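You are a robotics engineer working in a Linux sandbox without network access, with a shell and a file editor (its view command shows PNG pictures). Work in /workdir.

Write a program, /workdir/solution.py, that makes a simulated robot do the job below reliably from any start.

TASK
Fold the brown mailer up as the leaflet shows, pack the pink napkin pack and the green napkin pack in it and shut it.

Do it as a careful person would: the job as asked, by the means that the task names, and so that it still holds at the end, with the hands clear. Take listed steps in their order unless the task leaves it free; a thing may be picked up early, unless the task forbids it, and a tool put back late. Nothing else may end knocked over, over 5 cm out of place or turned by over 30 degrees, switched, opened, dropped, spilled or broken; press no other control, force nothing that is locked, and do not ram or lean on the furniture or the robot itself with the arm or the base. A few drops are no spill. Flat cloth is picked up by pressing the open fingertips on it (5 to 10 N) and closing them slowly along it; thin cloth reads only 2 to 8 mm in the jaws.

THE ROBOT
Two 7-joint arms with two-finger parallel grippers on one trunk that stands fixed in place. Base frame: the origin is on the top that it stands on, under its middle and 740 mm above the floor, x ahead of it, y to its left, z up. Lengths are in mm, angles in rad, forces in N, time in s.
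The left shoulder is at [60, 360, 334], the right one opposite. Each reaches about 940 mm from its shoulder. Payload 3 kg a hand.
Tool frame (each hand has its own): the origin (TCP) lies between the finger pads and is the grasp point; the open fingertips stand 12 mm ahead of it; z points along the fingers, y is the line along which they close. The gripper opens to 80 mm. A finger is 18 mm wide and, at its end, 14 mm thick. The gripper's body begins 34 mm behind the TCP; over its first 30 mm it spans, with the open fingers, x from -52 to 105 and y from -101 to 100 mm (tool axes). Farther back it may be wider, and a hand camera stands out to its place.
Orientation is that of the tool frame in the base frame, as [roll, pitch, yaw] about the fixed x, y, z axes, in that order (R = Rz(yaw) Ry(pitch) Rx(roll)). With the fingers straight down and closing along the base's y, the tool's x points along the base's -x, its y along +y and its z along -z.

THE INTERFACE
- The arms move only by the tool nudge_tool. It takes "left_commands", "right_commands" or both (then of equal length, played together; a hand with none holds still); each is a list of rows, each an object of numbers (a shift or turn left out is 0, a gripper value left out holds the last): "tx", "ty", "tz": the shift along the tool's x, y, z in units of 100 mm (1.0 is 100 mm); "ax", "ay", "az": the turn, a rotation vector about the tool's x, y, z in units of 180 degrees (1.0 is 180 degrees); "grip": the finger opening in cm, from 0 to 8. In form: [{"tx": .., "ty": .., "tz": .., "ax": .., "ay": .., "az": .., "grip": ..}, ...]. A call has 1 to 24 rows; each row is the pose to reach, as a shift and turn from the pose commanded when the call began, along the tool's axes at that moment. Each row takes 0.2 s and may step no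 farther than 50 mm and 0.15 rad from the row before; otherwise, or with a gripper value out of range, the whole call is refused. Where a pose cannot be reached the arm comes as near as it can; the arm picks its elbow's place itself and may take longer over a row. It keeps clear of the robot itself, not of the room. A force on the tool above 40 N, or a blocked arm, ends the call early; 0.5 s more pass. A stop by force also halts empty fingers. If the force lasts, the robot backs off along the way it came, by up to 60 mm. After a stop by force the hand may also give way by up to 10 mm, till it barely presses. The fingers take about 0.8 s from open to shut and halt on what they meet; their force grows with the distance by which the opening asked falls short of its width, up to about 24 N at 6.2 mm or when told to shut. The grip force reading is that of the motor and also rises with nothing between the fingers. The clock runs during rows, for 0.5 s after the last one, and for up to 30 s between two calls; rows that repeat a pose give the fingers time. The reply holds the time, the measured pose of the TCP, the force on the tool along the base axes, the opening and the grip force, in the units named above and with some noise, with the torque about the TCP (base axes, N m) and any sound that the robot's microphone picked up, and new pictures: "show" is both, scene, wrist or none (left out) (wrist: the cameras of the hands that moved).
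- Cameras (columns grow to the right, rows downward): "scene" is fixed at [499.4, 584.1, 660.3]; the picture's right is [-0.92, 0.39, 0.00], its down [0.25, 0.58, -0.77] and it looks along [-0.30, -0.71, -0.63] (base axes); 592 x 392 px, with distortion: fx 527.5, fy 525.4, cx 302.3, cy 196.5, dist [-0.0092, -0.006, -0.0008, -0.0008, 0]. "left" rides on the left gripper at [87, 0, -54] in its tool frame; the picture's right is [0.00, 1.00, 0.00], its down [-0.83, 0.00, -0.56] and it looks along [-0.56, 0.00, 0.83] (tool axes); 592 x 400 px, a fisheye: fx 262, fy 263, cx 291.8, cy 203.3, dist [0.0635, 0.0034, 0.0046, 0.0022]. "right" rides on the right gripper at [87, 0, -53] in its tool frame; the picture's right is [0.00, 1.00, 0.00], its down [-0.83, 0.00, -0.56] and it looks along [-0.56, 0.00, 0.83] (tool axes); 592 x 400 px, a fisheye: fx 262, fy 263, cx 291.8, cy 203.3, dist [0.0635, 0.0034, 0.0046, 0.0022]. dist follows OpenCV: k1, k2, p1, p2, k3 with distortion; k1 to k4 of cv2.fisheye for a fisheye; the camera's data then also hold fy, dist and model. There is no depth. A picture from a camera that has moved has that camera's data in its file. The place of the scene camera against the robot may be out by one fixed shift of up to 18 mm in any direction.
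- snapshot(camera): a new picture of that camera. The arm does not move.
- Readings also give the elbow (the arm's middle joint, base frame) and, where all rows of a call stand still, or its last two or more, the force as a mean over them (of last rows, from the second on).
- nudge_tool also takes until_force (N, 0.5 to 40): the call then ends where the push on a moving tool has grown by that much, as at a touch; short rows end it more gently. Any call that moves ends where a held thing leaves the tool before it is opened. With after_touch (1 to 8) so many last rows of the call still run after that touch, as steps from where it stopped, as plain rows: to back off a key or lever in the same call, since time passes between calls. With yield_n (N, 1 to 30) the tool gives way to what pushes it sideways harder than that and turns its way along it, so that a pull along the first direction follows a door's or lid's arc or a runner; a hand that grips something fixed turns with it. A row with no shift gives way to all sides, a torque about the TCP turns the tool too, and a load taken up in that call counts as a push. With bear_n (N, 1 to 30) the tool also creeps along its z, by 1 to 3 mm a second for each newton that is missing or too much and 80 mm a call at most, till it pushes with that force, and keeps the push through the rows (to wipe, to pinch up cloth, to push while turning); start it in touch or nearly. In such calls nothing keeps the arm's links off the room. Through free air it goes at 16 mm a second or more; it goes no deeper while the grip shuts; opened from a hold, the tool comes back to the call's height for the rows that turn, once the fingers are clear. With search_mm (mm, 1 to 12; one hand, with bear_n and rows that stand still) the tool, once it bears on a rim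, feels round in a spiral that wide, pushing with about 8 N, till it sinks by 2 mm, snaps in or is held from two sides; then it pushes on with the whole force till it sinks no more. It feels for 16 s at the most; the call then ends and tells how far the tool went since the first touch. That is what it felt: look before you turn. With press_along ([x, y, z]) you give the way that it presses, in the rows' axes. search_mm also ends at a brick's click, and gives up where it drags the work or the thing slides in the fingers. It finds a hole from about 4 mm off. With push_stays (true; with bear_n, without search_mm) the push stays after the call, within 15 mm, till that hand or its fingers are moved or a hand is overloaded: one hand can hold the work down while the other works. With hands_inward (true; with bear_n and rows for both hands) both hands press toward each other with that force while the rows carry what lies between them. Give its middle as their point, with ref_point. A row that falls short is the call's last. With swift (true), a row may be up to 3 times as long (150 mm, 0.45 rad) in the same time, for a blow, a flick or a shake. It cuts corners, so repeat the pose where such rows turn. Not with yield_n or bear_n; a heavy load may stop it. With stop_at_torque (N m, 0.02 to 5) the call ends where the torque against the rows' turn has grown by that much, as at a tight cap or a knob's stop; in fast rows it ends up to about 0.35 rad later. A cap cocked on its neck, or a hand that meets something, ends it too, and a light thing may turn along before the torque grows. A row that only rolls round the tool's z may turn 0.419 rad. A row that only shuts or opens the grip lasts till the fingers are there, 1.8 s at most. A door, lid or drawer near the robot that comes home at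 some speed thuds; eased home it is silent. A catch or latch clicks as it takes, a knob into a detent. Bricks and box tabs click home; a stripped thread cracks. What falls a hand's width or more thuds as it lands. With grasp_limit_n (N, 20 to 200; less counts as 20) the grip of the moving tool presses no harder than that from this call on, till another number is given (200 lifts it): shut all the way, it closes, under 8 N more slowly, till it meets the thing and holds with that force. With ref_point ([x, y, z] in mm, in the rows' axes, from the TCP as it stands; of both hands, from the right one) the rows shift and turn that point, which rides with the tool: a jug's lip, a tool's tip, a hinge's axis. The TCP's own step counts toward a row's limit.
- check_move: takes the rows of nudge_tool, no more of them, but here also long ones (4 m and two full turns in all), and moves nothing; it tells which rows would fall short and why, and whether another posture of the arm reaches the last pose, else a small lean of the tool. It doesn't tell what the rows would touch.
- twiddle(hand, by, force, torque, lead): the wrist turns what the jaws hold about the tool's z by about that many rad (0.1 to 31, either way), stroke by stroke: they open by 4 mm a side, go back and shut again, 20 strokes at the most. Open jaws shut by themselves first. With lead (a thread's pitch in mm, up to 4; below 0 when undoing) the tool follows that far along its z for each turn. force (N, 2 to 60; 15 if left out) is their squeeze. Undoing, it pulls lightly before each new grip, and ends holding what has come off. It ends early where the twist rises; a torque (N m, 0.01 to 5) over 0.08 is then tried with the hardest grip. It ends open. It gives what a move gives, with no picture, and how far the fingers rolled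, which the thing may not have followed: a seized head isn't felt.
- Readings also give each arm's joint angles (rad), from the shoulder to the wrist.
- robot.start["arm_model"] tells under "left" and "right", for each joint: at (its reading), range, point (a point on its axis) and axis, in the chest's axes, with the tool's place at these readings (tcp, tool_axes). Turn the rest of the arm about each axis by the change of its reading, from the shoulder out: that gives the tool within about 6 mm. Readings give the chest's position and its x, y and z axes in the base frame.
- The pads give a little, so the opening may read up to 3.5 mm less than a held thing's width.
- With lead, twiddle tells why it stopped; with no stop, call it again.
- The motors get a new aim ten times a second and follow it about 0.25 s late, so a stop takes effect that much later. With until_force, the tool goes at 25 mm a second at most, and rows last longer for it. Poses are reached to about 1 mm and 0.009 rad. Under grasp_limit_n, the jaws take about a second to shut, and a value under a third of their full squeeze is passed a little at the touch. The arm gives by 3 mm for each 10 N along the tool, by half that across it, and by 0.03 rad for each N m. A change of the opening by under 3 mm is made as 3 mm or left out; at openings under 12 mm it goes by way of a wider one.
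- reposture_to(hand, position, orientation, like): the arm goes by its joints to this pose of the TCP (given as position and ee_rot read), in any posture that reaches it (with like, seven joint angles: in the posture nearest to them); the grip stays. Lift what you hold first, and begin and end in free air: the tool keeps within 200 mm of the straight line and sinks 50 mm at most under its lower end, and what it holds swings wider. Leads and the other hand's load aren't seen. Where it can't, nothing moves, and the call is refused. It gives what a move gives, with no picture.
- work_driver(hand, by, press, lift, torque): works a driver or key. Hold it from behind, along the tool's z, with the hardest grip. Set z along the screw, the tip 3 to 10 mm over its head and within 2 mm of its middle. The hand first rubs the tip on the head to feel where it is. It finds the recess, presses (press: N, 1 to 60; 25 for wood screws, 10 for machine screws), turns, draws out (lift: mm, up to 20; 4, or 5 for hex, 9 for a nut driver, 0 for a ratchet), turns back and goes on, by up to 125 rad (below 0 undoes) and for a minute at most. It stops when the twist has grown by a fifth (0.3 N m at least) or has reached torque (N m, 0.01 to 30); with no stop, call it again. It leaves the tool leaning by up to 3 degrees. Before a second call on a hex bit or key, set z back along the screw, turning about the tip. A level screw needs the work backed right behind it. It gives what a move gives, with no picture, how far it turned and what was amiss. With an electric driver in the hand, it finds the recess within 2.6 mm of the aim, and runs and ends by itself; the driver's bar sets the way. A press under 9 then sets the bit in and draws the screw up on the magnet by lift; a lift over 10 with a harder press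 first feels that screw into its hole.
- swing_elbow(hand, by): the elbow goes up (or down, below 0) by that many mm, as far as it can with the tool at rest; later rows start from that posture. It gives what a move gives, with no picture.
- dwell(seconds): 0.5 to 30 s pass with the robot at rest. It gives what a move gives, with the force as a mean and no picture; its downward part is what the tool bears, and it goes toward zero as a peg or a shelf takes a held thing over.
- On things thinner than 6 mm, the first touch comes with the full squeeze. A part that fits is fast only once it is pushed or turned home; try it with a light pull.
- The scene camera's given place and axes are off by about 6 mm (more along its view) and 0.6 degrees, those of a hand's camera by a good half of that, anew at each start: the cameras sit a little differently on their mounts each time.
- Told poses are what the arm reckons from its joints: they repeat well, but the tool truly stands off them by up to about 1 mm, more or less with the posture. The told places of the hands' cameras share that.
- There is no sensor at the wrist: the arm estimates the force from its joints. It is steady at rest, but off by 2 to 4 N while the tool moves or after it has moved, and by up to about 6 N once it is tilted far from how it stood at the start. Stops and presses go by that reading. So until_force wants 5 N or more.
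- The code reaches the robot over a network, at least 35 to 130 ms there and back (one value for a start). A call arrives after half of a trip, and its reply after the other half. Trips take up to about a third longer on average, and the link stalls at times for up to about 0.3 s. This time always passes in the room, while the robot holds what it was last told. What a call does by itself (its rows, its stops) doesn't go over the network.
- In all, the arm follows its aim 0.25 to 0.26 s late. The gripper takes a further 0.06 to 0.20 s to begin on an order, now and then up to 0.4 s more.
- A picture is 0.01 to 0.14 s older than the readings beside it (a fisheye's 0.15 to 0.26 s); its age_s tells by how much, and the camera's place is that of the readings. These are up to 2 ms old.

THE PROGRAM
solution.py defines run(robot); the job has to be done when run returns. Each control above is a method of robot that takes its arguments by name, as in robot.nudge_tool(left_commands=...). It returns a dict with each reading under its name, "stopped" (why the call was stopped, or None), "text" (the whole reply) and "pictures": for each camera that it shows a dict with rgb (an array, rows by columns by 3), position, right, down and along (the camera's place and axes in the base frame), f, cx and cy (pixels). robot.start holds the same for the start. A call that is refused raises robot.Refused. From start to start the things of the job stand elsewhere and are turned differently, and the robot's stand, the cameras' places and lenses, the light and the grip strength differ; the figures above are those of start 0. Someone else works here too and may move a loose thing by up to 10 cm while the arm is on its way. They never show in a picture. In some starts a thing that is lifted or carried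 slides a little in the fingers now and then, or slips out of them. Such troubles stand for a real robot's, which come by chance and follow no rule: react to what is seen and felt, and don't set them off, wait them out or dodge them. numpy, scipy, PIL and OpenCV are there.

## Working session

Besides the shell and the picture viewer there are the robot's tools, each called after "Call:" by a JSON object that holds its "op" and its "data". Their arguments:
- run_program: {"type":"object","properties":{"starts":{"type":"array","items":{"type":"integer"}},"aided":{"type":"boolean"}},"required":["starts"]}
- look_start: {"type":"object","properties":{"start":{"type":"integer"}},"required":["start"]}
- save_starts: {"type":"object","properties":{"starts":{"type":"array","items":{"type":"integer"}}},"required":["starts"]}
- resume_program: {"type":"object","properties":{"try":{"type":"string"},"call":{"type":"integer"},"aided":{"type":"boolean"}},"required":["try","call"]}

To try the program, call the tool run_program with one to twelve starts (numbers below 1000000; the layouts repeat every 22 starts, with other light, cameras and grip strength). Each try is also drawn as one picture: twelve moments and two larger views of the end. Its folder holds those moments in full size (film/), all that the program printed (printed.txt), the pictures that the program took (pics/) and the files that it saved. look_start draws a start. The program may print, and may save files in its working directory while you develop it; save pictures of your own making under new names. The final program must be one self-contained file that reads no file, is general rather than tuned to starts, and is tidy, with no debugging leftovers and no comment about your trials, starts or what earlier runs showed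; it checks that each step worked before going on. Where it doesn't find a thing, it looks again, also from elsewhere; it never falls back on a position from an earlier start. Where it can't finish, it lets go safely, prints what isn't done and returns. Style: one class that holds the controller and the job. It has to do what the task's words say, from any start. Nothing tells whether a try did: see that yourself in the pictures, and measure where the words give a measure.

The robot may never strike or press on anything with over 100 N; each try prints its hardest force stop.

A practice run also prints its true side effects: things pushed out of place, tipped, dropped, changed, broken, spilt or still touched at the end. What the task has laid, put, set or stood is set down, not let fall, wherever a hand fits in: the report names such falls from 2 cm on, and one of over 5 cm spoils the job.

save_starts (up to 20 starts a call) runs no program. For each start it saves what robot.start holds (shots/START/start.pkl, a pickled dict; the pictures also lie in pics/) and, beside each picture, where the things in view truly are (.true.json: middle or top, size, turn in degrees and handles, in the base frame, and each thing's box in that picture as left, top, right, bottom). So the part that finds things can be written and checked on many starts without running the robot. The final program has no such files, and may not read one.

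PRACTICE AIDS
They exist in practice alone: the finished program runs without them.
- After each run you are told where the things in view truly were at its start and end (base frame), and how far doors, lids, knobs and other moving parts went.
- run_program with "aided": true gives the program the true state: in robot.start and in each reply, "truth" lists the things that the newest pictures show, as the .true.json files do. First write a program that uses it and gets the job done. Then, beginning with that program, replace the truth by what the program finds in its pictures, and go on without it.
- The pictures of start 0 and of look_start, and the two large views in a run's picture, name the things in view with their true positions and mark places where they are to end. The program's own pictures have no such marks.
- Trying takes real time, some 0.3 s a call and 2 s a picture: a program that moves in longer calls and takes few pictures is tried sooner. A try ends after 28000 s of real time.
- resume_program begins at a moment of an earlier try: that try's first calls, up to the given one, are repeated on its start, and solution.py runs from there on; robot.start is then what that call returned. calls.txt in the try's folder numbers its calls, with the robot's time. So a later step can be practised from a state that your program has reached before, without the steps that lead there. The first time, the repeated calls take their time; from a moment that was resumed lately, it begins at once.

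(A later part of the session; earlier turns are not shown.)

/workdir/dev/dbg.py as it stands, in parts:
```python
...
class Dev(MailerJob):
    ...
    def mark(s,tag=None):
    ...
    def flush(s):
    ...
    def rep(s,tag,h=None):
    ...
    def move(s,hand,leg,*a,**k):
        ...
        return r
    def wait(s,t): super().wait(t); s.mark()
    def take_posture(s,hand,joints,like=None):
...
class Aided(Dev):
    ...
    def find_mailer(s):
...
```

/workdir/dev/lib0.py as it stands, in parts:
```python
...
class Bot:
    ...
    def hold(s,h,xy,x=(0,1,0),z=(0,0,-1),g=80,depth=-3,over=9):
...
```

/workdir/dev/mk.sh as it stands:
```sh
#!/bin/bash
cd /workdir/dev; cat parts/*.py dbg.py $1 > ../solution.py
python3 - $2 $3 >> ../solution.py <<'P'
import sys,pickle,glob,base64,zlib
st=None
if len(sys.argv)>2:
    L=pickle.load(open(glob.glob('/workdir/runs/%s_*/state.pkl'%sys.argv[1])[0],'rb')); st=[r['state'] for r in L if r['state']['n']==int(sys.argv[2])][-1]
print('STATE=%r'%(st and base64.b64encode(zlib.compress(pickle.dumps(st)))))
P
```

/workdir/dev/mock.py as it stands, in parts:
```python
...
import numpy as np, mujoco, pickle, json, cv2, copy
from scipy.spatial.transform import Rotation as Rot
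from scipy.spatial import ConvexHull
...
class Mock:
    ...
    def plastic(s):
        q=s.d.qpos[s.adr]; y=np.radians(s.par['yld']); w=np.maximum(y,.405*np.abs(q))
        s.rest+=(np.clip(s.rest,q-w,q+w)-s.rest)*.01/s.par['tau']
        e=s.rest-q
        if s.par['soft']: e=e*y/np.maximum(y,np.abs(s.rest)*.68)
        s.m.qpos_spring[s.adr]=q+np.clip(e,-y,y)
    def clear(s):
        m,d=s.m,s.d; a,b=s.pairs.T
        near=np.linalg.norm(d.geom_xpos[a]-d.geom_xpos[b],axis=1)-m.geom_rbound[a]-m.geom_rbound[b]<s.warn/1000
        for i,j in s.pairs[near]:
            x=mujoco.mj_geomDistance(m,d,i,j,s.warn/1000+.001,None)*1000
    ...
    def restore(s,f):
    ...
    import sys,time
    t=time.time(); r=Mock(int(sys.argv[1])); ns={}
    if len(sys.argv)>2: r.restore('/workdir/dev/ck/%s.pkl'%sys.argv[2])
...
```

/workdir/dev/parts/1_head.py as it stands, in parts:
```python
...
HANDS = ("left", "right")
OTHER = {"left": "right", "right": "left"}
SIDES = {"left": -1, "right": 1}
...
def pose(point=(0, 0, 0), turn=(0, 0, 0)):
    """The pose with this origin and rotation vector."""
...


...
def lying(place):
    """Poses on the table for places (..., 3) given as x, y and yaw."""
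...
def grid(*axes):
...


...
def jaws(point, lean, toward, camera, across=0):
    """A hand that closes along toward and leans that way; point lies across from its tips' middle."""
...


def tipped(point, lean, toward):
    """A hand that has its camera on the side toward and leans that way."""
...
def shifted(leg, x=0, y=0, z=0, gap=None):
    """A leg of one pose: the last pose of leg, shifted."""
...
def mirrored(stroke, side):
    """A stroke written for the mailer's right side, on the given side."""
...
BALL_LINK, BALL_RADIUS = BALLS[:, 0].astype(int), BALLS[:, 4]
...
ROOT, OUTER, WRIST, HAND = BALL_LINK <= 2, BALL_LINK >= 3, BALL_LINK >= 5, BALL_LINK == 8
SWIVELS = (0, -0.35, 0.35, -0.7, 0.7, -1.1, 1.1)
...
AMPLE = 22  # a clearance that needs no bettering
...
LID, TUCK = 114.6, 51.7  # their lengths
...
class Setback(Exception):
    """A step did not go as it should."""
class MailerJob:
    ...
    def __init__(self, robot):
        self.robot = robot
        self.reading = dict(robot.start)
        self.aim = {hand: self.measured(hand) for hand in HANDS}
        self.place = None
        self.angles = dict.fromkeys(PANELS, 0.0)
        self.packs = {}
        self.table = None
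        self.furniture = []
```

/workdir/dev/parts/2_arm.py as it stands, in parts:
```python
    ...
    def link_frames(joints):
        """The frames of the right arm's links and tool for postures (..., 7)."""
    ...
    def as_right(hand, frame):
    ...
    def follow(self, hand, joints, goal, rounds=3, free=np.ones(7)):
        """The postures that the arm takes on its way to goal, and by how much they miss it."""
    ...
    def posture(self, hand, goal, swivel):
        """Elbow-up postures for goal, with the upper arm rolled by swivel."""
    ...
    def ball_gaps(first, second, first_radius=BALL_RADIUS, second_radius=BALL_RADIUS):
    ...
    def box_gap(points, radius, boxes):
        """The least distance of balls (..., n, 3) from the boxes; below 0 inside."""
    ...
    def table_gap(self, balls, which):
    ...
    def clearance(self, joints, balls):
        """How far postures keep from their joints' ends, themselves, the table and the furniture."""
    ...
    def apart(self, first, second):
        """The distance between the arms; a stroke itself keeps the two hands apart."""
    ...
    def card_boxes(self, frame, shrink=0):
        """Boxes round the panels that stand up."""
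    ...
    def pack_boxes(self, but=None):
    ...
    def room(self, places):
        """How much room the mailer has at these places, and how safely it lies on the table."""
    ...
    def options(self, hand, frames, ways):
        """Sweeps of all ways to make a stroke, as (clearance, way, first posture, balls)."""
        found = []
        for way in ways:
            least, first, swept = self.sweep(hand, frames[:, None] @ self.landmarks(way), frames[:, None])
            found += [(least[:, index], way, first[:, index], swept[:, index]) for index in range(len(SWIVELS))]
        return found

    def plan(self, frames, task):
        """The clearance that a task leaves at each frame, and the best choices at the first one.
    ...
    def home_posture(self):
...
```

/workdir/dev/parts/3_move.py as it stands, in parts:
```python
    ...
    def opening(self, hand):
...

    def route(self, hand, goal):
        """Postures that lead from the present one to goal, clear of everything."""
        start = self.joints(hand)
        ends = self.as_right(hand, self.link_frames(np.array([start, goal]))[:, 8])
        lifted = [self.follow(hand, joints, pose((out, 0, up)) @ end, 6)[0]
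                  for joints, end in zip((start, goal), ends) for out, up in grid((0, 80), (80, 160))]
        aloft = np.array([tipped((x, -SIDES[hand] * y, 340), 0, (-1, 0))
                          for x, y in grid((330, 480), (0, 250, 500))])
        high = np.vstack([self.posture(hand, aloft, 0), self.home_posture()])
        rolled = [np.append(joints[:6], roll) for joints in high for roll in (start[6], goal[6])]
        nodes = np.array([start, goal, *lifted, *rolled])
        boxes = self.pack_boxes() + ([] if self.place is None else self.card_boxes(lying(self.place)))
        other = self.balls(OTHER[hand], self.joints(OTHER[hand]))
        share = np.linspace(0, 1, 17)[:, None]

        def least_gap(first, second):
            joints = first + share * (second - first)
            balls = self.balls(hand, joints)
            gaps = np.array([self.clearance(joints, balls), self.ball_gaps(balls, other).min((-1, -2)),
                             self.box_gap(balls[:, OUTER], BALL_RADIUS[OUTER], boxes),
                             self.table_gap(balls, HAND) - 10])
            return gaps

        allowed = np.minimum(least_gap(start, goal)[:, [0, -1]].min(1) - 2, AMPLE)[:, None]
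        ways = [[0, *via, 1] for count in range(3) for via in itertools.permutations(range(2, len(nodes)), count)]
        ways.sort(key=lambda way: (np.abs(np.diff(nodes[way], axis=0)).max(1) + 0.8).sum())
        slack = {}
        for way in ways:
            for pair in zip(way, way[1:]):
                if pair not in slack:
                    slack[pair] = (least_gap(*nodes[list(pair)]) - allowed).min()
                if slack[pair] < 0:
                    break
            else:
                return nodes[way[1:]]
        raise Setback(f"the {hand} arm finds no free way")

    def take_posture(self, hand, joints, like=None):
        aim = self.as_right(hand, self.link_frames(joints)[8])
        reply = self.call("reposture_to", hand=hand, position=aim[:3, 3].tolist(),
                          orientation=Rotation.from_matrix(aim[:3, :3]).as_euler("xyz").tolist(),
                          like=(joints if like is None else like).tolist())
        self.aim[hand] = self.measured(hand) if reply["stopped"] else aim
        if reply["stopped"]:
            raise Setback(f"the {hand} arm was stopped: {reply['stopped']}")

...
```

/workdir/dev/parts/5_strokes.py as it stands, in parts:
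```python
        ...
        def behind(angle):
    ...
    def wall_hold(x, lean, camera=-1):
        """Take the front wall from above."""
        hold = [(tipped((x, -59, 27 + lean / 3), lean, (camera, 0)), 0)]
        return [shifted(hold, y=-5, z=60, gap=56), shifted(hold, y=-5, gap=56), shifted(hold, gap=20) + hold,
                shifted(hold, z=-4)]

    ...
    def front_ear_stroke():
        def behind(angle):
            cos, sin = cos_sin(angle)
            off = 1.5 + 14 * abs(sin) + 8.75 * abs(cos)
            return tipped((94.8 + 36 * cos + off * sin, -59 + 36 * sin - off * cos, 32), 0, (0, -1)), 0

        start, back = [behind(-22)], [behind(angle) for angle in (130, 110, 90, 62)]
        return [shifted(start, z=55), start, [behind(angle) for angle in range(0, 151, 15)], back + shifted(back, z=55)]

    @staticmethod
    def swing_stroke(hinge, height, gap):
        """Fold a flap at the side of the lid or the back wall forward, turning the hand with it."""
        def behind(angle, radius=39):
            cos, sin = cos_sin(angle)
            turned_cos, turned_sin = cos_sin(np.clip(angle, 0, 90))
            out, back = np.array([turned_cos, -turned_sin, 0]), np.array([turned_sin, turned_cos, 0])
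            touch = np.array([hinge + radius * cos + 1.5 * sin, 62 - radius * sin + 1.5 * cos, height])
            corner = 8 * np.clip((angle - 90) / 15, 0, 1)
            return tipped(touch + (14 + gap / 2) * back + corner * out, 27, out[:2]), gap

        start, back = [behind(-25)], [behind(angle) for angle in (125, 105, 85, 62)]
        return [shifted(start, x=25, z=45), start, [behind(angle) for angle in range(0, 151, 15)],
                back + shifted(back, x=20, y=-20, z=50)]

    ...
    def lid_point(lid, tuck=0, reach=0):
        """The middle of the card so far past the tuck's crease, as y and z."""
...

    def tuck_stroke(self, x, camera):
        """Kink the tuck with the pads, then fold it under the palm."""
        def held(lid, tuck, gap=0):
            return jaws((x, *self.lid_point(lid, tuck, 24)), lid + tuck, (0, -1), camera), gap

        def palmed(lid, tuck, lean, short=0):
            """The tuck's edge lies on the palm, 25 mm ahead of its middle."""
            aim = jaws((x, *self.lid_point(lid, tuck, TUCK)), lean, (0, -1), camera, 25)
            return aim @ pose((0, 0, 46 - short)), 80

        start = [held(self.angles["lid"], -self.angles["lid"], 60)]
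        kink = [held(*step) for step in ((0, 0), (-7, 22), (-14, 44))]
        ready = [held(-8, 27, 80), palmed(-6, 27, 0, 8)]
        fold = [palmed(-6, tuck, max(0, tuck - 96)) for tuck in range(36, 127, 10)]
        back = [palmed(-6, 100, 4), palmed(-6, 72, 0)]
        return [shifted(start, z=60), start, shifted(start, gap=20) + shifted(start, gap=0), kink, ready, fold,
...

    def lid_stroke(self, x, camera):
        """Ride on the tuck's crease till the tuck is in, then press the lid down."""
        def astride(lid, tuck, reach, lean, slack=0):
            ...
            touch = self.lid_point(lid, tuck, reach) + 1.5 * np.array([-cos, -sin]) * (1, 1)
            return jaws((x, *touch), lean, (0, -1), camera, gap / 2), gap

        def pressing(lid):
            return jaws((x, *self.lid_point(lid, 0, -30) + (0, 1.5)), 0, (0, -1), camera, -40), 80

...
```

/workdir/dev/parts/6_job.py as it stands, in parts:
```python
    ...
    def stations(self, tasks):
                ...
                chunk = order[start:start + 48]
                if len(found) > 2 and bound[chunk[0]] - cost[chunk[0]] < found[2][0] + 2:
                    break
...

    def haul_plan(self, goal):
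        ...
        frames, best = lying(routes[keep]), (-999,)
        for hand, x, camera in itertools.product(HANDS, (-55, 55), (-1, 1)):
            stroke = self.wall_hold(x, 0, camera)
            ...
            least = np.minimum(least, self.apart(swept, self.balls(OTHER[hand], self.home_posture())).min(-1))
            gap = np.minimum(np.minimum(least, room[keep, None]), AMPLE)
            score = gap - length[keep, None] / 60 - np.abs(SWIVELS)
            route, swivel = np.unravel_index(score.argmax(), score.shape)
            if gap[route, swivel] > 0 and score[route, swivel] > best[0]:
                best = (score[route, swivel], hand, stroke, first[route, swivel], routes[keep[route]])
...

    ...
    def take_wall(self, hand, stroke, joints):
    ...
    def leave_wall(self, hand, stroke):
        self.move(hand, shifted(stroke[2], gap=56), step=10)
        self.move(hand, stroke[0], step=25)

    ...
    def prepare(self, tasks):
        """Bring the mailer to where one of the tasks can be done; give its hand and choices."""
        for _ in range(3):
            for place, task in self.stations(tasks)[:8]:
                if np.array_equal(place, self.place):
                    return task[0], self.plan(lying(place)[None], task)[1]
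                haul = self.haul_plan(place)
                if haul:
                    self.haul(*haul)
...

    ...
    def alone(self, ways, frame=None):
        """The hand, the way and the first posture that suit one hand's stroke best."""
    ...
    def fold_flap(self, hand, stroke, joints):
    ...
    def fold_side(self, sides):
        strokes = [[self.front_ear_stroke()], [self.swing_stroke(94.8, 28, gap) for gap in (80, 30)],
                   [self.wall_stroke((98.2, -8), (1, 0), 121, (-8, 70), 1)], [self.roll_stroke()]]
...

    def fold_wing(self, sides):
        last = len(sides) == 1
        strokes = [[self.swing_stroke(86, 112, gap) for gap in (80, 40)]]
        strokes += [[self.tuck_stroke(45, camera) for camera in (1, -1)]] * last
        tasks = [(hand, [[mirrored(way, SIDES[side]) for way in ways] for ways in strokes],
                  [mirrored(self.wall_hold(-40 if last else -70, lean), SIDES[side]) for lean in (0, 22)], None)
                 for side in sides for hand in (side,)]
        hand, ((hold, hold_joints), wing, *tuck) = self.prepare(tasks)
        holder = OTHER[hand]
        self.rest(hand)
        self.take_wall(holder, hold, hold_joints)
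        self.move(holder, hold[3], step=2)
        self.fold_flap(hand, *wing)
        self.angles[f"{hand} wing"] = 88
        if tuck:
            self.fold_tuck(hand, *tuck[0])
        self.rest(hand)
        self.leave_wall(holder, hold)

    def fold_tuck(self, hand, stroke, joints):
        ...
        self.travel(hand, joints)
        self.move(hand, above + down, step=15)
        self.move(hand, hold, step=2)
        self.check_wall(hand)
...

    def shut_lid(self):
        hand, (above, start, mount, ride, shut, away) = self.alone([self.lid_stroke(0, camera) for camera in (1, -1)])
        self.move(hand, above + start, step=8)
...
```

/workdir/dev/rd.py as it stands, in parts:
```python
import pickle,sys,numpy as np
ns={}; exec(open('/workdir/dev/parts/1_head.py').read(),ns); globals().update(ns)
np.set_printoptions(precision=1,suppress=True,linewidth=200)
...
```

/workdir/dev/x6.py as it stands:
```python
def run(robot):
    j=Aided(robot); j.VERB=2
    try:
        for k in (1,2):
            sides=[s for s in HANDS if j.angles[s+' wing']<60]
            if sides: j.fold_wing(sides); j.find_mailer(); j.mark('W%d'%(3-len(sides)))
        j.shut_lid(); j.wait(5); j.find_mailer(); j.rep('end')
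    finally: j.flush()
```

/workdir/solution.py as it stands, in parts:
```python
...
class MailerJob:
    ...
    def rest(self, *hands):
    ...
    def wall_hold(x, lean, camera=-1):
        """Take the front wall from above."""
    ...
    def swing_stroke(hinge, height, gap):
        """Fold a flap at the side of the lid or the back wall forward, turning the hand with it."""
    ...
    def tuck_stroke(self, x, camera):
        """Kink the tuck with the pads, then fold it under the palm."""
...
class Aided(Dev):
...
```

```bash
cd /workdir/dev; python3 - <<'P'
p='parts/2_arm.py'; s=open(p).read()
s=s.replace("""            found += [(least[:, index], way, first[:, index], swept[:, index]) for index in range(len(SWIVELS))]""",
"""            least = np.minimum(least, 1.5 * AMPLE) - 2 * np.abs(SWIVELS)
            found += [(least[:, index], way, first[:, index], swept[:, index]) for index in range(len(SWIVELS))]""")
open(p,'w').write(s)
p='parts/3_move.py'; s=open(p).read()
a=s.index("    def route("); b=s.index("    def take_posture")
s=s[:a]+'''    def route(self, hand, goal):
        """Postures that lead from the present one to goal, clear of everything."""
        start = self.joints(hand)
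        ends = self.as_right(hand, self.link_frames(np.array([start, goal]))[:, 8])
        lifts = np.array([pose(lift) for lift in ((0, 0, 80), (0, 0, 170), (80, 0, 170), (-60, 0, 170),
                                                  (0, 80, 170), (0, -80, 170))])
        lifted = np.vstack([self.follow(hand, np.tile(joints, (len(lifts), 1)), lifts @ end, 6)[0]
                            for joints, end in zip((start, goal), ends)])
        aloft = np.array([tipped((x, -SIDES[hand] * y, 360), 0, (-1, 0))
                          for x, y in grid((330, 480), (0, 250, 500))])
        high = np.vstack([self.posture(hand, aloft, 0), self.home_posture()])
        rolled = [np.append(joints[:6], roll) for joints in high for roll in (start[6], goal[6])]
        nodes = np.array([start, goal, *lifted, *rolled])
        boxes = self.pack_boxes(self.carried) + ([] if self.place is None else self.card_boxes(lying(self.place)))
        other = self.balls(OTHER[hand], self.joints(OTHER[hand]))

        def gaps(first, second):
            joints = np.linspace(first, second, 17)
            balls = self.balls(hand, joints)
            return np.array([self.clearance(joints, balls), self.ball_gaps(balls, other).min((-1, -2)),
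                             self.box_gap(balls[:, OUTER], BALL_RADIUS[OUTER], boxes),
                             self.table_gap(balls, HAND) - 10])

        at_ends = gaps(start, goal)[:, [0, -1]]
        length = np.abs(nodes[:, None] - nodes).max(-1) + 0.8
        known = {}
        for wanted, give in ((AMPLE, 2), (AMPLE / 2, 5), (3, 8)):
            barred = np.zeros(length.shape, bool)
            while True:
                total, before = dijkstra(length * ~barred, indices=0, return_predecessors=True)
                if np.isinf(total[1]):
                    break
                way = [1]
                while way[0]:
                    way.insert(0, before[way[0]])
                for pair in zip(way, way[1:]):
                    if pair not in known:
                        known[pair] = gaps(*nodes[list(pair)]).min(1)
                    if (known[pair] < np.minimum(at_ends.min(1) - give, wanted)).any():
                        barred[pair] = True
                        break
                else:
                    return nodes[way[1:]]
        raise Setback(f"the {hand} arm finds no free way")

'''+s[b:]
open(p,'w').write(s)
p='parts/1_head.py'; s=open(p).read()
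s=s.replace("from scipy.spatial","from scipy.sparse.csgraph import dijkstra\nfrom scipy.spatial").replace("        self.packs = {}\n","        self.packs = {}\n        self.carried = None\n")
open(p,'w').write(s)
p='parts/6_job.py'; s=open(p).read()
s=s.replace("""        for _ in range(3):
            for place, task in self.stations""","""        for _ in range(3):
            gap, choices, task = max(((*self.plan(lying(self.place)[None], task), task) for task in tasks),
                                     key=lambda plan: plan[0][0])
            if gap[0] > AMPLE / 2:
                return task[0], choices
            for place, task in self.stations""")
s=s.replace("if len(found) > 2 and bound[chunk[0]] - cost[chunk[0]] < found[2][0] + 2:","if len(found) > 2 and bound[chunk[0]] - cost[chunk[0]] < found[2][0] + 2 + start / 48:")
open(p,'w').write(s)
P
./mk.sh x6.py; time python3 mock.py 18 L 2>&1 | cut -c1-260 | tail -70
```

```text
Still running in the background as job /tmp/bash_jobs.1000/227fcb1a0ed3 (pid 5966).
```

```bash
kill -- -$(cat /tmp/bash_jobs.1000/227fcb1a0ed3/pid); cd /workdir/dev; timeout -s INT 60 python3 -u mock.py 18 L 2>&1 | cut -c1-260 | tail -50
```

```text
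prepared right [363.   2. -45.] swivels [0.0, 0.0] gap 18
5 take_wall M-1-0-0 fw=90 bw=90 ld=5 lfe=90 lbe=90 low=90 lwt=91 liw=90 rfe=90 rbe=90 row=90 rwt=90 riw=90 |l F0,-0,0 w56.0 {}
      !! {'left_l7_0|left lid wing': 8.0}
6 hold M-5+0-0  |l F0,2,6 w0.8 e2 {front wall|left_f: 8.1}
7 grip M-5+1-0  |l F1,4,8 w1.4 e2 {front wall|left_f: 9.3}
8 fold_wing M-5+1-1  |l F2,7,18 w2.4 e5 {front wall|left_f: 17.8}
10 fold_flap M-5+0-0  |r F0,0,0 w80.0 {front wall|left_f: 29.5}
      !! {'left_l7_0|left lid wing': 2.0, 'left_l7_0|lid': 7.0}
12 fold M-9+1+1 bw=79 rw=122 |r F3,-1,2 w79.6 {front wall|left_f: 25.9, right lid wing|right_f_: 9.4, left_palm|lid: 1.4, right lid wing|right_f: 4.6}
14 away M-9+0+0 bw=90 rw=69 |r F0,0,0 w80.0 {front wall|left_f: 15.3, right lid wing|right_f: 2.7, right lid wing|right_f_: 0.5}
      !! {'left_l7_0|left lid wing': 11.0}
      !! {'left_l7_0|left lid wing': 11.0}
16 leave_wall M-9+0+0  |l F0,0,0 w56.0 {front wall|left_f: 7.5}
17 leave_wall M-9+0+0  |l F0,0,0 w56.0 {}
== W1: call 17 t36 cpu6
Traceback (most recent call last):
  File "/workdir/dev/mock.py", line 270, in <module>
    try: ns['run'](r)
         ~~~~~~~~~^^^
  File "/workdir/solution.py", line 1031, in run
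    if sides: j.fold_wing(sides); j.find_mailer(); j.mark('W%d'%(3-len(sides)))
              ~~~~~~~~~~~^^^^^^^
  File "/workdir/solution.py", line 916, in fold_wing
    hand, ((hold, hold_joints), wing, *tuck) = self.prepare(tasks)
                                               ~~~~~~~~~~~~^^^^^^^
  File "/workdir/solution.py", line 1010, in prepare
    h,c=super().prepare(tasks); print('prepared',h,s.place,'swivels',[round(float(x[1][2]),1) for x in c if x[0]],'gap %.0f'%max(s.plan(lying(s.place)[None],t)[0][0] for t in tasks)); return h,c
        ~~~~~~~~~~~~~~~^^^^^^^
  File "/workdir/solution.py", line 780, in prepare
    for place, task in self.stations(tasks)[:8]:
                       ~~~~~~~~~~~~~^^^^^^^
  File "/workdir/solution.py", line 717, in stations
    value = np.minimum(self.plan(lying(places[chunk]), task)[0], bound[chunk])
                       ~~~~~~~~~^^^^^^^^^^^^^^^^^^^^^^^^^^^^
  File "/workdir/solution.py", line 406, in plan
    gap = self.apart(balls[live][:, :, None], hold_balls[live][:, None, -3:]).min((1, 2))
          ~~~~~~~~~~^^^^^^^^^^^^^^^^^^^^^^^^^^^^^^^^^^^^^^^^^^^^^^^^^^^^^^^^^
  File "/workdir/solution.py", line 295, in apart
    return (self.ball_gaps(first, second) + 60 * np.outer(HAND, HAND)).min((-1, -2))
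           ~~~~~~~~~~~~~~~~~~~~~~~~~~~~~~~~~~~~~~~~~~~~~~~~~~~~~~~~~~~~~~~^^^^^^^^^^
KeyboardInterrupt
```

```bash
cd /workdir/dev; python3 - <<'P'
p='parts/2_arm.py'; s=open(p).read()
s=s.replace("gap = self.apart(balls[live][:, :, None], hold_balls[live][:, None, -3:]).min((1, 2))","gap = self.apart(balls[live], hold_balls[live, -1:]).min(1)")
open(p,'w').write(s)
p='mock.py'; s=open(p).read()
s=s.replace("""        s.m.qpos_spring[s.adr]=q+np.clip(e,-y,y)
""","""        s.m.qpos_spring[s.adr]=q+np.clip(e,-y,y)
        if s.par.get('lock'):
            for i,n in enumerate(s.names):
                if 'wall' in n or 'ear' in n: s.m.qpos_spring[s.adr[i]]=s.rest[i]=np.pi/2; s.m.jnt_stiffness[s.m.joint(n).id]=20; s.m.dof_damping[s.vadr[i]]=1
""")
s=s.replace("r=Mock(int(sys.argv[1])); ns={}","r=Mock(int(sys.argv[1]),dict(lock=len(sys.argv)>2 and sys.argv[2][0] in 'LWTP')); ns={}")
open(p,'w').write(s)
P
./mk.sh x6.py; cat > t4.py <<'P'
import sys,time,pickle,numpy as np,mock
ns={}; exec(open('/workdir/solution.py').read(),ns); globals().update(ns)
r=mock.Mock(18); r.restore('ck/L.pkl'); j=Aided(r); j.angles['left wing']=88
for place in ((380,0,-90),(300,0,-90),(380,0,-60),(380,0,-120),(380,0,90),(380,0,0)):
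  F=lying(place)[None]; print(place)
  H={}
  for x in (-40,-55):
   for lean in (0,22,35):
    o=j.options('left',F,[j.wall_hold(x,lean)]); H[x,lean]=o; print('  hold',x,lean,[round(x[0][0]) for x in o])
  for n,w in [('wing',j.swing_stroke(86,112,80))]+[('tuck%d'%c,j.tuck_stroke(45,c)) for c in (1,-1)]:
    o=j.options('right',F,[w]); print('  ',n,[round(x[0][0]) for x in o],{k:round(max(min(j.apart(a[3],b[3][:,-1:]).min(),a[0][0]+50,b[0][0]+50) for a in o for b in h)) for k,h in H.items()})
P
python3 t4.py
```

```text
(380, 0, -90)
  hold -40 0 [17, 16, 16, 15, 15, 15, 15]
  hold -40 22 [-9, -10, -10, -10, -11, -11, -11]
  hold -40 35 [18, 17, 17, 16, 16, 16, 7]
  hold -55 0 [17, 16, 16, 15, 15, 15, 15]
  hold -55 22 [6, 5, 5, 5, 4, 4, 4]
  hold -55 35 [33, 32, 29, 31, 20, 31, 13]
   wing [-223, -163, -256, -54, -266, -6, -129] {(-40, 0): -4, (-40, 22): -8, (-40, 35): 41, (-55, 0): 4, (-55, 22): -4, (-55, 35): 44}
   tuck1 [-578, -543, -590, -188, -596, -237, -603] {(-40, 0): -138, (-40, 22): -138, (-40, 35): -138, (-55, 0): -138, (-55, 22): -138, (-55, 35): -138}
   tuck-1 [3, 3, 3, 2, 2, 1, -5] {(-40, 0): -11, (-40, 22): -20, (-40, 35): 21, (-55, 0): 4, (-55, 22): 6, (-55, 35): 35}
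(300, 0, -90)
  hold -40 0 [17, 16, 16, 15, 15, 15, 15]
  hold -40 22 [-9, -10, -10, -10, -11, -11, -11]
  hold -40 35 [18, 17, 15, 16, 6, -61, 1]
  hold -55 0 [17, 16, 16, 15, 15, -15, -14]
  hold -55 22 [6, 5, 5, 5, 4, -84, -11]
  hold -55 35 [25, 31, 18, 31, 13, -59, 9]
   wing [-708, -703, -712, -565, -715, -349, -717] {(-40, 0): -299, (-40, 22): -299, (-40, 35): -299, (-55, 0): -299, (-55, 22): -299, (-55, 35): -299}
   tuck1 [-104, -87, -648, -77, -652, -196, 1] {(-40, 0): -27, (-40, 22): 11, (-40, 35): -11, (-55, 0): -27, (-55, 22): -29, (-55, 35): -7}
   tuck-1 [3, 3, 3, 2, 2, -106, 1] {(-40, 0): -11, (-40, 22): 40, (-40, 35): 27, (-55, 0): 4, (-55, 22): -24, (-55, 35): 42}
(380, 0, -60)
  hold -40 0 [17, 16, 16, 15, 15, 15, 8]
  hold -40 22 [-9, -10, -10, -10, -10, -34, -26]
  hold -40 35 [-101, -112, -99, -134, -107, -180, -136]
  hold -55 0 [17, 16, 16, 15, 15, 15, 15]
  hold -55 22 [6, 5, 5, 4, 5, -55, -31]
  hold -55 35 [-116, -127, -114, -148, -122, -191, -146]
   wing [33, 32, -21, 32, 32, 21, 31] {(-40, 0): 11, (-40, 22): 41, (-40, 35): -49, (-55, 0): 24, (-55, 22): 56, (-55, 35): -64}
   tuck1 [-177, -133, -252, -42, -562, -5, -511] {(-40, 0): -53, (-40, 22): 8, (-40, 35): -49, (-55, 0): -49, (-55, 22): 8, (-55, 35): -64}
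   tuck-1 [-5, 3, -21, 2, -41, -5, -31] {(-40, 0): -14, (-40, 22): 34, (-40, 35): -49, (-55, 0): -8, (-55, 22): 45, (-55, 35): -64}
(380, 0, -120)
  hold -40 0 [17, 16, 16, 15, 15, 15, 15]
  hold -40 22 [-9, -10, -10, -10, -10, -11, -11]
  hold -40 35 [18, 17, 17, 16, 16, 16, 16]
  hold -55 0 [17, 16, 16, 15, 15, 15, 15]
  hold -55 22 [6, 5, 5, 5, 5, 4, 4]
  hold -55 35 [33, 32, 32, 31, 31, 31, 31]
   wing [-915, -642, -929, -344, -935, -200, -971] {(-40, 0): -150, (-40, 22): -150, (-40, 35): -150, (-55, 0): -150, (-55, 22): -150, (-55, 35): -150}
   tuck1 [3, 3, 3, 2, 1, 1, -82] {(-40, 0): -11, (-40, 22): 5, (-40, 35): 8, (-55, 0): -9, (-55, 22): 12, (-55, 35): 23}
   tuck-1 [3, 3, 3, 2, 2, 1, 1] {(-40, 0): -11, (-40, 22): 5, (-40, 35): 12, (-55, 0): 3, (-55, 22): 12, (-55, 35): 26}
(380, 0, 90)
  hold -40 0 [-103, -46, -29, -27, -24, -36, -20]
  hold -40 22 [-16, -55, -11, -99, -10, -46, -11]
  hold -40 35 [4, -30, -1, -99, 0, -52, 1]
  hold -55 0 [-96, -52, -26, -24, -23, -38, -20]
  hold -55 22 [-13, -54, -10, -100, -3, -49, 3]
  hold -55 35 [18, -31, 12, -100, 10, -51, 7]
   wing [33, 21, 32, -11, 32, -89, 31] {(-40, 0): -24, (-40, 22): -5, (-40, 35): -6, (-55, 0): -15, (-55, 22): -1, (-55, 35): -9}
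   tuck1 [3, 3, 3, 2, 2, -6, 1] {(-40, 0): -58, (-40, 22): -43, (-40, 35): -31, (-55, 0): -57, (-55, 22): -40, (-55, 35): -30}
   tuck-1 [-203, -233, -170, -263, -139, -290, -112] {(-40, 0): -73, (-40, 22): -62, (-40, 35): -62, (-55, 0): -69, (-55, 22): -62, (-55, 35): -62}
(380, 0, 0)
  hold -40 0 [-14, 3, -22, 15, -25, -3, -25]
  hold -40 22 [-9, -15, -38, -10, -55, -47, -60]
  hold -40 35 [-162, -154, -163, -122, -159, -3, -144]
  hold -55 0 [-11, 9, -23, 15, -25, -4, -24]
  hold -55 22 [-21, -8, -51, 3, -67, -49, -73]
  hold -55 35 [-169, -161, -171, -129, -168, -8, -155]
   wing [33, 32, 32, 32, 32, -18, 31] {(-40, 0): -8, (-40, 22): 41, (-40, 35): 47, (-55, 0): 7, (-55, 22): 53, (-55, 35): 42}
   tuck1 [3, 3, 3, 2, 2, 1, 1] {(-40, 0): -55, (-40, 22): 3, (-40, 35): 21, (-55, 0): -53, (-55, 22): 2, (-55, 35): 29}
   tuck-1 [3, 3, 3, 2, 2, 1, 1] {(-40, 0): -55, (-40, 22): 3, (-40, 35): 35, (-55, 0): -53, (-55, 22): 10, (-55, 35): 35}
```

```bash
cd /workdir/dev; python3 - <<'P'
p='parts/5_strokes.py'; s=open(p).read()
s=s.replace("""        return [shifted(hold, y=-5, z=60, gap=56), shifted(hold, y=-5, gap=56), shifted(hold, gap=20) + hold,
                shifted(hold, z=-4)]""","""        down = shifted(hold, y=-14, z=42, gap=64) + shifted(hold, y=-14, gap=64)
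        return [shifted(hold, y=-35, z=75, gap=64), down, shifted(hold, gap=20) + hold, shifted(hold, z=-4)]""")
a=s.index("    def tuck_stroke"); b=s.index("    def lid_stroke")
s=s[:a]+'''    def tuck_stroke(self, camera):
        """Kink the tuck with the pads while the lid props it, then fold it under the palm."""
        def held(lid, tuck, gap=0, sunk=0):
            return jaws((0, *self.lid_point(lid, tuck, 24) - (0, sunk)), lid + tuck, (0, -1), camera), gap

        def palmed(tuck, lean, short=0):
            """The tuck's edge lies on the palm, 25 mm ahead of its middle."""
            aim = jaws((0, *self.lid_point(0, tuck, TUCK)), lean, (0, -1), camera, 25)
            return aim @ pose((0, 0, 46 - short)), 80

        lid = self.angles["lid"]
        start = [held(lid, -lid, 60)]
        kink = [held(lid, -lid, 0, 3)] + [held(lid + (-4 - lid) * share, 46 * share, 0, 3.5) for share in (0.2, 0.4, 0.6, 0.8, 1)]
        ready = [held(0, 27, 80), palmed(27, 0, 8)]
        fold = [palmed(tuck, max(0, tuck - 90)) for tuck in range(36, 127, 10)]
        back = [palmed(100, 10), palmed(72, 0)]
        return [shifted(start, z=60), start, shifted(start, gap=20) + shifted(start, gap=0), kink, ready, fold,
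                back + shifted(back, z=70)]

'''+s[b:]
s=s.replace("def lid_stroke(self, x, camera)","def lid_stroke(self, camera)").replace("jaws((x, *touch)","jaws((0, *touch)").replace("jaws((x, *self.lid_point(lid, 0, -30)","jaws((0, *self.lid_point(lid, 0, -30)")
open(p,'w').write(s)
p='parts/6_job.py'; s=open(p).read()
s=s.replace("""        self.move(hand, shifted(stroke[2], gap=56), step=10)
        self.move(hand, stroke[0], step=25)""","""        self.move(hand, shifted(stroke[2], z=2, gap=40) + stroke[1][1:], step=4)
        self.move(hand, stroke[1][:1] + stroke[0], step=20)""")
a=s.index("    def fold_wing"); b=s.index("        self.move(hand, above + down, step=15)\n        self.move(hand, hold, step=2)")
s=s[:a]+'''    def fold_wing(self, sides):
        swings = [self.swing_stroke(86, 112, gap) for gap in (80, 40)]
        hand, ((hold, hold_joints), wing) = self.prepare(
            [(side, [[mirrored(way, SIDES[side]) for way in swings]],
              [mirrored(self.wall_hold(*hold), SIDES[side]) for hold in ((-5, 22), (-45, 0))], None) for side in sides])
        holder = OTHER[hand]
        self.rest(hand)
        self.take_wall(holder, hold, hold_joints)
        self.move(holder, hold[3], step=2)
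        self.fold_flap(hand, *wing)
        self.angles[f"{hand} wing"] = 88
        self.rest(hand)
        self.leave_wall(holder, hold)

    def fold_tuck(self):
        self.angles["tuck"] = 90
        hand, (above, down, hold, kink, ready, fold, away) = self.alone([self.tuck_stroke(camera) for camera in (1, -1)])
'''+s[b:]
s=s.replace("self.lid_stroke(0, camera)","self.lid_stroke(camera)")
open(p,'w').write(s)
P
cat > x6.py <<'P'
def run(robot):
    j=Aided(robot); j.VERB=2
    try:
        for k in (1,2):
            sides=[s for s in HANDS if j.angles[s+' wing']<60]
            if sides: j.fold_wing(sides); j.find_mailer(); j.mark('W%d'%(3-len(sides)))
        if j.angles['tuck']<50: j.fold_tuck(); j.find_mailer(); j.mark('T')
        j.shut_lid(); j.wait(5); j.find_mailer(); j.rep('end')
    finally: j.flush()
P
./mk.sh x6.py; time timeout -s INT 300 python3 -u mock.py 18 L 2>&1 | cut -c1-220 | tail -70
```

```text
prepared right [363.   2. -45.] swivels [-0.3, 0.0] gap 16
5 take_wall M+0+0+0 fw=90 bw=90 ld=5 lfe=90 lbe=90 low=90 lwt=90 liw=90 rfe=90 rbe=90 row=90 rwt=90 riw=90 |l F0,0,0 w64.0 {}
      !! {'left_l7_0|lid': 2.0, 'left_l7_0|tuck flap': 2.0}
6 hold M+0+0+0  |l F0,0,0 w1.2 {left_palm|lid: 0.9, front wall|left_f: 6.8}
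      !! {'left_l7_0|lid': 11.0, 'left_l7_0|tuck flap': 11.0}
7 grip M+0-0+0  |l F0,0,0 w1.4 {front wall|left_f: 7.1}
      !! {'left_l7_0|lid': 12.0, 'left_l7_0|tuck flap': 12.0}
8 fold_wing M+0-0+0  |l F3,0,13 w2.2 e4 {front wall|left_f: 6.7}
      !! {'left_l7_0|lid': 12.0}
      !! {'left_l7_0|lid': 12.0}
10 fold_flap M+0-0+0  |r F0,0,0 w80.0 {front wall|left_f: 7.5}
      !! {'left_l7_0|lid': -1.0, 'left_l7_0|tuck flap': 1.0}
      !! {'left_l7_0|lid': 8.0, 'left_l7_0|tuck flap': 8.0}
12 fold M-4+0+2 ld=0 rw=143 |r F3,-2,3 w79.6 {front wall|left_f: 26.4, right lid wing|right_f_: 7.4, left_palm|lid: 1.3, right lid wing|right_f: 5.4}
      !! {'left_l7_0|lid': 9.0, 'left_l7_0|tuck flap': 9.0}
14 away M-1-1+0 ld=5 rw=79 |r F0,0,0 w80.0 {front wall|left_f: 28.6, right lid wing|right_f: 2.7, right lid wing|right_f_: 1.9}
      !! {'left_l7_0|lid': 10.0, 'left_l7_0|tuck flap': 10.0}
      !! {'left_l7_0|lid': 10.0, 'left_l7_0|tuck flap': 10.0}
16 leave_wall M-1-1-0  |l F0,0,0 w64.0 {front wall|left_f: 13.2}
17 leave_wall M-1-1-0  |l F0,0,0 w64.0 {}
== W1: call 17 t38 cpu7
haul right [361.2   2.2 -45.1] [363.1   1.1 -82.6] [ 365.    0. -120.]
22 take_wall M+0+0+0  |r F0,0,0 w64.0 {}
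      !! {'right_l7_0|lid': 2.0, 'right_l7_0|tuck flap': 2.0}
23 hold M-1-0-0  |r F0,-2,5 w1.6 e2 {front wall|right_f: 8.8, lid|right_palm: 0.1}
      !! {'right_l7_0|lid': 11.0}
24 grip M-0-0-0  |r F0,-3,7 w0.8 e2 {front wall|right_f: 8.2}
      !! {'right_l7_0|tuck flap': 10.0, 'right_l7_0|lid': 10.0}
      !! {'right_l7_0|lid': 10.0, 'right_l7_0|tuck flap': 10.0}
26 haul M+4+0-75  |r F-5,-3,15 w1.0 e5 {front wall|right_f: 28.8}
      !! {'right_l7_0|lid': 10.0, 'right_l7_0|tuck flap': 10.0}
27 leave_wall M+1-1+0  |r F0,0,0 w64.0 {}
28 leave_wall M+1-1+0  |r F0,0,0 w64.0 {}
prepared left [ 364.1   -0.4 -119.7] swivels [0.0, 0.0] gap 18
30 take_wall M+0+0+0  |r F0,0,0 w64.0 {}
      !! {'right_l7_0|lid': 2.0, 'right_l7_0|tuck flap': 2.0, 'right_l7_0|right lid wing': 9.0}
31 hold M+0-0+0  |r F-0,-3,6 w1.5 e2 {lid|right_palm: 0.2, front wall|right_f: 8.8}
      !! {'right_l7_0|lid': 11.0, 'right_l7_0|tuck flap': 11.0, 'right_l7_0|right lid wing': 11.0}
32 grip M-0-1+0  |r F-0,-4,10 w0.6 e3 {front wall|right_f: 7.5}
Traceback (most recent call last):
  File "/workdir/dev/mock.py", line 273, in <module>
    try: ns['run'](r)
         ~~~~~~~~~^^^
  File "/workdir/solution.py", line 1027, in run
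    if sides: j.fold_wing(sides); j.find_mailer(); j.mark('W%d'%(3-len(sides)))
              ~~~~~~~~~~~^^^^^^^
  File "/workdir/solution.py", line 917, in fold_wing
    self.take_wall(holder, hold, hold_joints)
    ~~~~~~~~~~~~~~^^^^^^^^^^^^^^^^^^^^^^^^^^^
  File "/workdir/solution.py", line 761, in take_wall
    self.check_wall(hand)
    ~~~~~~~~~~~~~~~^^^^^^
  File "/workdir/solution.py", line 754, in check_wall
    raise Setback("the card is not between the fingers")
Setback: the card is not between the fingers
real	0m23.104s
user	0m26.907s
sys	0m0.992s
```

```bash
cd /workdir/dev; python3 - <<'P'
p='parts/5_strokes.py'; s=open(p).read()
s=s.replace("down = shifted(hold, y=-14, z=42, gap=64) + shifted(hold, y=-14, gap=64)","down = shifted(hold, y=-21, z=42, gap=72) + shifted(hold, y=-21, gap=72)")
s=s.replace("shifted(hold, y=-35, z=75, gap=64), down, shifted(hold, gap=20) + hold","shifted(hold, y=-40, z=75, gap=72), down, shifted(hold, y=-8, gap=34) + shifted(hold, gap=18) + hold")
s=s.replace("""        hold = [(tipped((x, -59, 27 + lean / 3), lean, (camera, 0)), 0)]""","""        hold = [(tipped((x, -59, 27 + lean / 3), -camera * lean, (camera, 0)), 0)]""")
s=s.replace("def swing_stroke(hinge, height, gap):","def swing_stroke(hinge, height, widest, gap):")
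s=s.replace("""start, [behind(angle) for angle in range(0, 151, 15)],
                back + shifted(back, x=20""","""start, [behind(angle) for angle in np.linspace(0, widest, 11)],
                back + shifted(back, x=20""")
open(p,'w').write(s)
p='parts/6_job.py'; s=open(p).read()
s=s.replace("swing_stroke(86, 112, gap)","swing_stroke(86, 112, 156, gap)").replace("swing_stroke(94.8, 28, gap)","swing_stroke(94.8, 28, 150, gap)")
s=s.replace("for hold in ((-5, 22), (-45, 0))","for hold in ((-5, 22), (-45, 0, 1))")
s=s.replace("gap = np.minimum(np.minimum(least, room[keep, None]), AMPLE)","gap = np.minimum(least, np.minimum(room[keep, None], AMPLE) + AMPLE / 2)")
s=s.replace("if gap[route, swivel] > 0 and score","if min(gap[route, swivel], room[keep[route]]) > 0 and score")
s=s.replace("itertools.product(HANDS, (-55, 55), (-1, 1))","itertools.product(HANDS, (-42, 42), (-1, 1))")
s=s.replace("self.move(hand, shifted(stroke[2], z=2, gap=40) + stroke[1][1:], step=4)","self.move(hand, shifted(stroke[2], z=1, gap=34) + stroke[2][:1] + stroke[1][1:], step=3)")
open(p,'w').write(s)
p='dbg.py'; s=open(p).read()
s=s.replace("    def wait(s,t)","    def opening(s,h): w=super().opening(h); return max(w,1) if s.mock else w\n    def wait(s,t)")
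open(p,'w').write(s)
P
./mk.sh x6.py; time timeout -s INT 300 python3 -u mock.py 18 L 2>&1 | cut -c1-200 | tail -70
```

```text
prepared right [363.   2. -45.] swivels [-0.3, 0.3] gap 23
5 take_wall M+0+0+0 fw=90 bw=90 ld=5 lfe=90 lbe=90 low=90 lwt=90 liw=90 rfe=90 rbe=90 row=90 rwt=90 riw=90 |l F0,0,0 w72.0 {}
6 hold M-4-0+0  |l F-0,-2,5 w1.9 e2 {left_palm|lid: 0.3, front wall|left_f: 9.9}
7 grip M-4-1+0  |l F-0,-4,8 w1.0 e2 {front wall|left_f: 7.3}
8 fold_wing M-4-1+0  |l F1,-9,20 w2.0 e6 {front wall|left_f: 15.3}
10 fold_flap M-3-1+0  |r F0,0,0 w80.0 {front wall|left_f: 14.9}
      !! {'left_l6_0|right_l6_0': -16.0}
      !! {'left_l6_0|right_l6_0': -34.0}
12 fold M-14+6+10 ld=-4 rw=114 |r F4,-1,-1 w79.5 {front wall|left_f: 31.1, right lid wing|right_f_: 7.8, left_palm|lid: 0.7, right lid wing|right_f: 4.5}
      !! {'left_l6_0|right_l6_0': -29.0}
14 away M-10-0+0 ld=5 rw=62 |r F0,0,0 w80.0 {front wall|left_f: 26.5, right lid wing|right_f: 2.0, right lid wing|right_f_: 2.6}
16 leave_wall M-10-1+0  |l F0,0,0 w72.0 {front wall|left_f: 12.6}
17 leave_wall M-10-1+0  |l F0,0,0 w72.0 {}
== W1: call 17 t39 cpu6
haul right [355.2   8.  -45. ] [360.1   4.  -75. ] [ 365.    0. -105.]
22 take_wall M+0+0+0  |r F0,0,0 w72.0 {}
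      !! {'right_l7_0|lid': 3.0, 'right_l7_0|tuck flap': 3.0}
23 hold M-3-0-0  |r F-0,-2,5 w1.8 e2 {lid|right_palm: 0.2, front wall|right_f: 10.5}
      !! {'right_l7_0|lid': 11.0, 'right_l7_0|tuck flap': 11.0}
24 grip M-3-1+0  |r F-0,-4,8 w1.0 e3 {front wall|right_f: 7.5}
      !! {'right_l7_0|lid': 10.0, 'right_l7_0|tuck flap': 10.0}
25 haul M+11+4-59  |r F-3,-3,14 w2.9 e4 {front wall|right_f: 27.9}
      !! {'right_l7_0|tuck flap': 10.0}
26 leave_wall M-3-0+1  |r F0,0,0 w72.0 {}
27 leave_wall M-3-0+1  |r F0,0,0 w72.0 {}
prepared left [ 365.6    3.4 -104.4] swivels [0.0, 0.0] gap 33
30 take_wall M+0+0+0  |r F0,0,0 w72.0 {}
31 hold M+3-0+0  |r F-0,-2,5 w2.1 e2 {lid|right_palm: 0.3, front wall|right_f: 9.0}
32 grip M+3-1+0  |r F0,-4,8 w1.1 e2 {front wall|right_f: 7.7}
33 fold_wing M+3-1-0  |r F-1,-9,20 w2.4 e6 {front wall|right_f: 16.5}
35 fold_flap M+3-2+0  |l F0,0,0 w80.0 {front wall|right_f: 12.2}
      !! {'left q5': 2.86, 'left_l6_0|right_l6_0': -1.0}
      !! {'left q5': 2.86, 'left_l6_0|right_l6_0': -7.0}
37 fold M+14+6-10 ld=-4 lw=113 |l F-3,-2,-0 w79.6 {front wall|right_f: 31.6, left lid wing|left_f_: 8.4, lid|right_palm: 0.8, left lid wing|left_f: 4.4}
      !! {'left q5': 2.84, 'left_l6_0|right_l6_0': -6.0}
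39 away M+12-0-0 ld=5 lw=61 |l F0,0,0 w80.0 {front wall|right_f: 32.2, left lid wing|left_f: 1.7, left lid wing|left_f_: 2.0}
41 leave_wall M+11-1+0  |r F0,0,0 w72.0 {front wall|right_f: 15.0}
42 leave_wall M+11-1+0  |r F0,0,0 w72.0 {}
== W2: call 42 t105 cpu30
45 fold_tuck M+0+0+0  |r F0,0,0 w60.0 {}
46 hold M+0-1+0 t=-3 |r F-0,1,0 w1.0 {right_f|tuck flap: 12.1}
47 grip M+0-0+0  |r F0,0,0 w1.0 {right_f|tuck flap: 14.1}
48 kink M-0+63+0 tilt6 ld=20 t=14 |r F-0,-1,1 w1.8 {right_f_|tuck flap: 14.0, right_f|tuck flap: 14.8}
50 ready M-0+91+0 tilt6 ld=15 t=1 |r F0,1,1 w80.0 {right_f|tuck flap: 0.7}
51 fold M-0+90+0 tilt7 ld=26 t=4 lw=59 rw=59 |r F0,2,8 w80.0 {right_palm|tuck flap: 1.6, right_f|tuck flap: 4.7, lid|right_f: 16.5}
Traceback (most recent call last):
  File "/workdir/dev/mock.py", line 273, in <module>
    try: ns['run'](r)
         ~~~~~~~~~^^^
  File "/workdir/solution.py", line 1029, in run
    if j.angles['tuck']<50: j.fold_tuck(); j.find_mailer(); j.mark('T')
                            ~~~~~~~~~~~^^
  File "/workdir/solution.py", line 933, in fold_tuck
    self.move(hand, fold, step=4, turn=4)
    ~~~~~~~~~^^^^^^^^^^^^^^^^^^^^^^^^^^^^
  File "/workdir/solution.py", line 994, in move
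    try: r=super().move(hand,leg,*a,**k)
           ~~~~~~~~~~~~^^^^^^^^^^^^^^^^^
  File "/workdir/solution.py", line 462, in move
    raise Setback(f"the {hand} hand was {stop}")
Setback: the right hand was stopped (right hand): force 41 N
real	0m27.515s
user	0m31.447s
sys	0m0.780s
```

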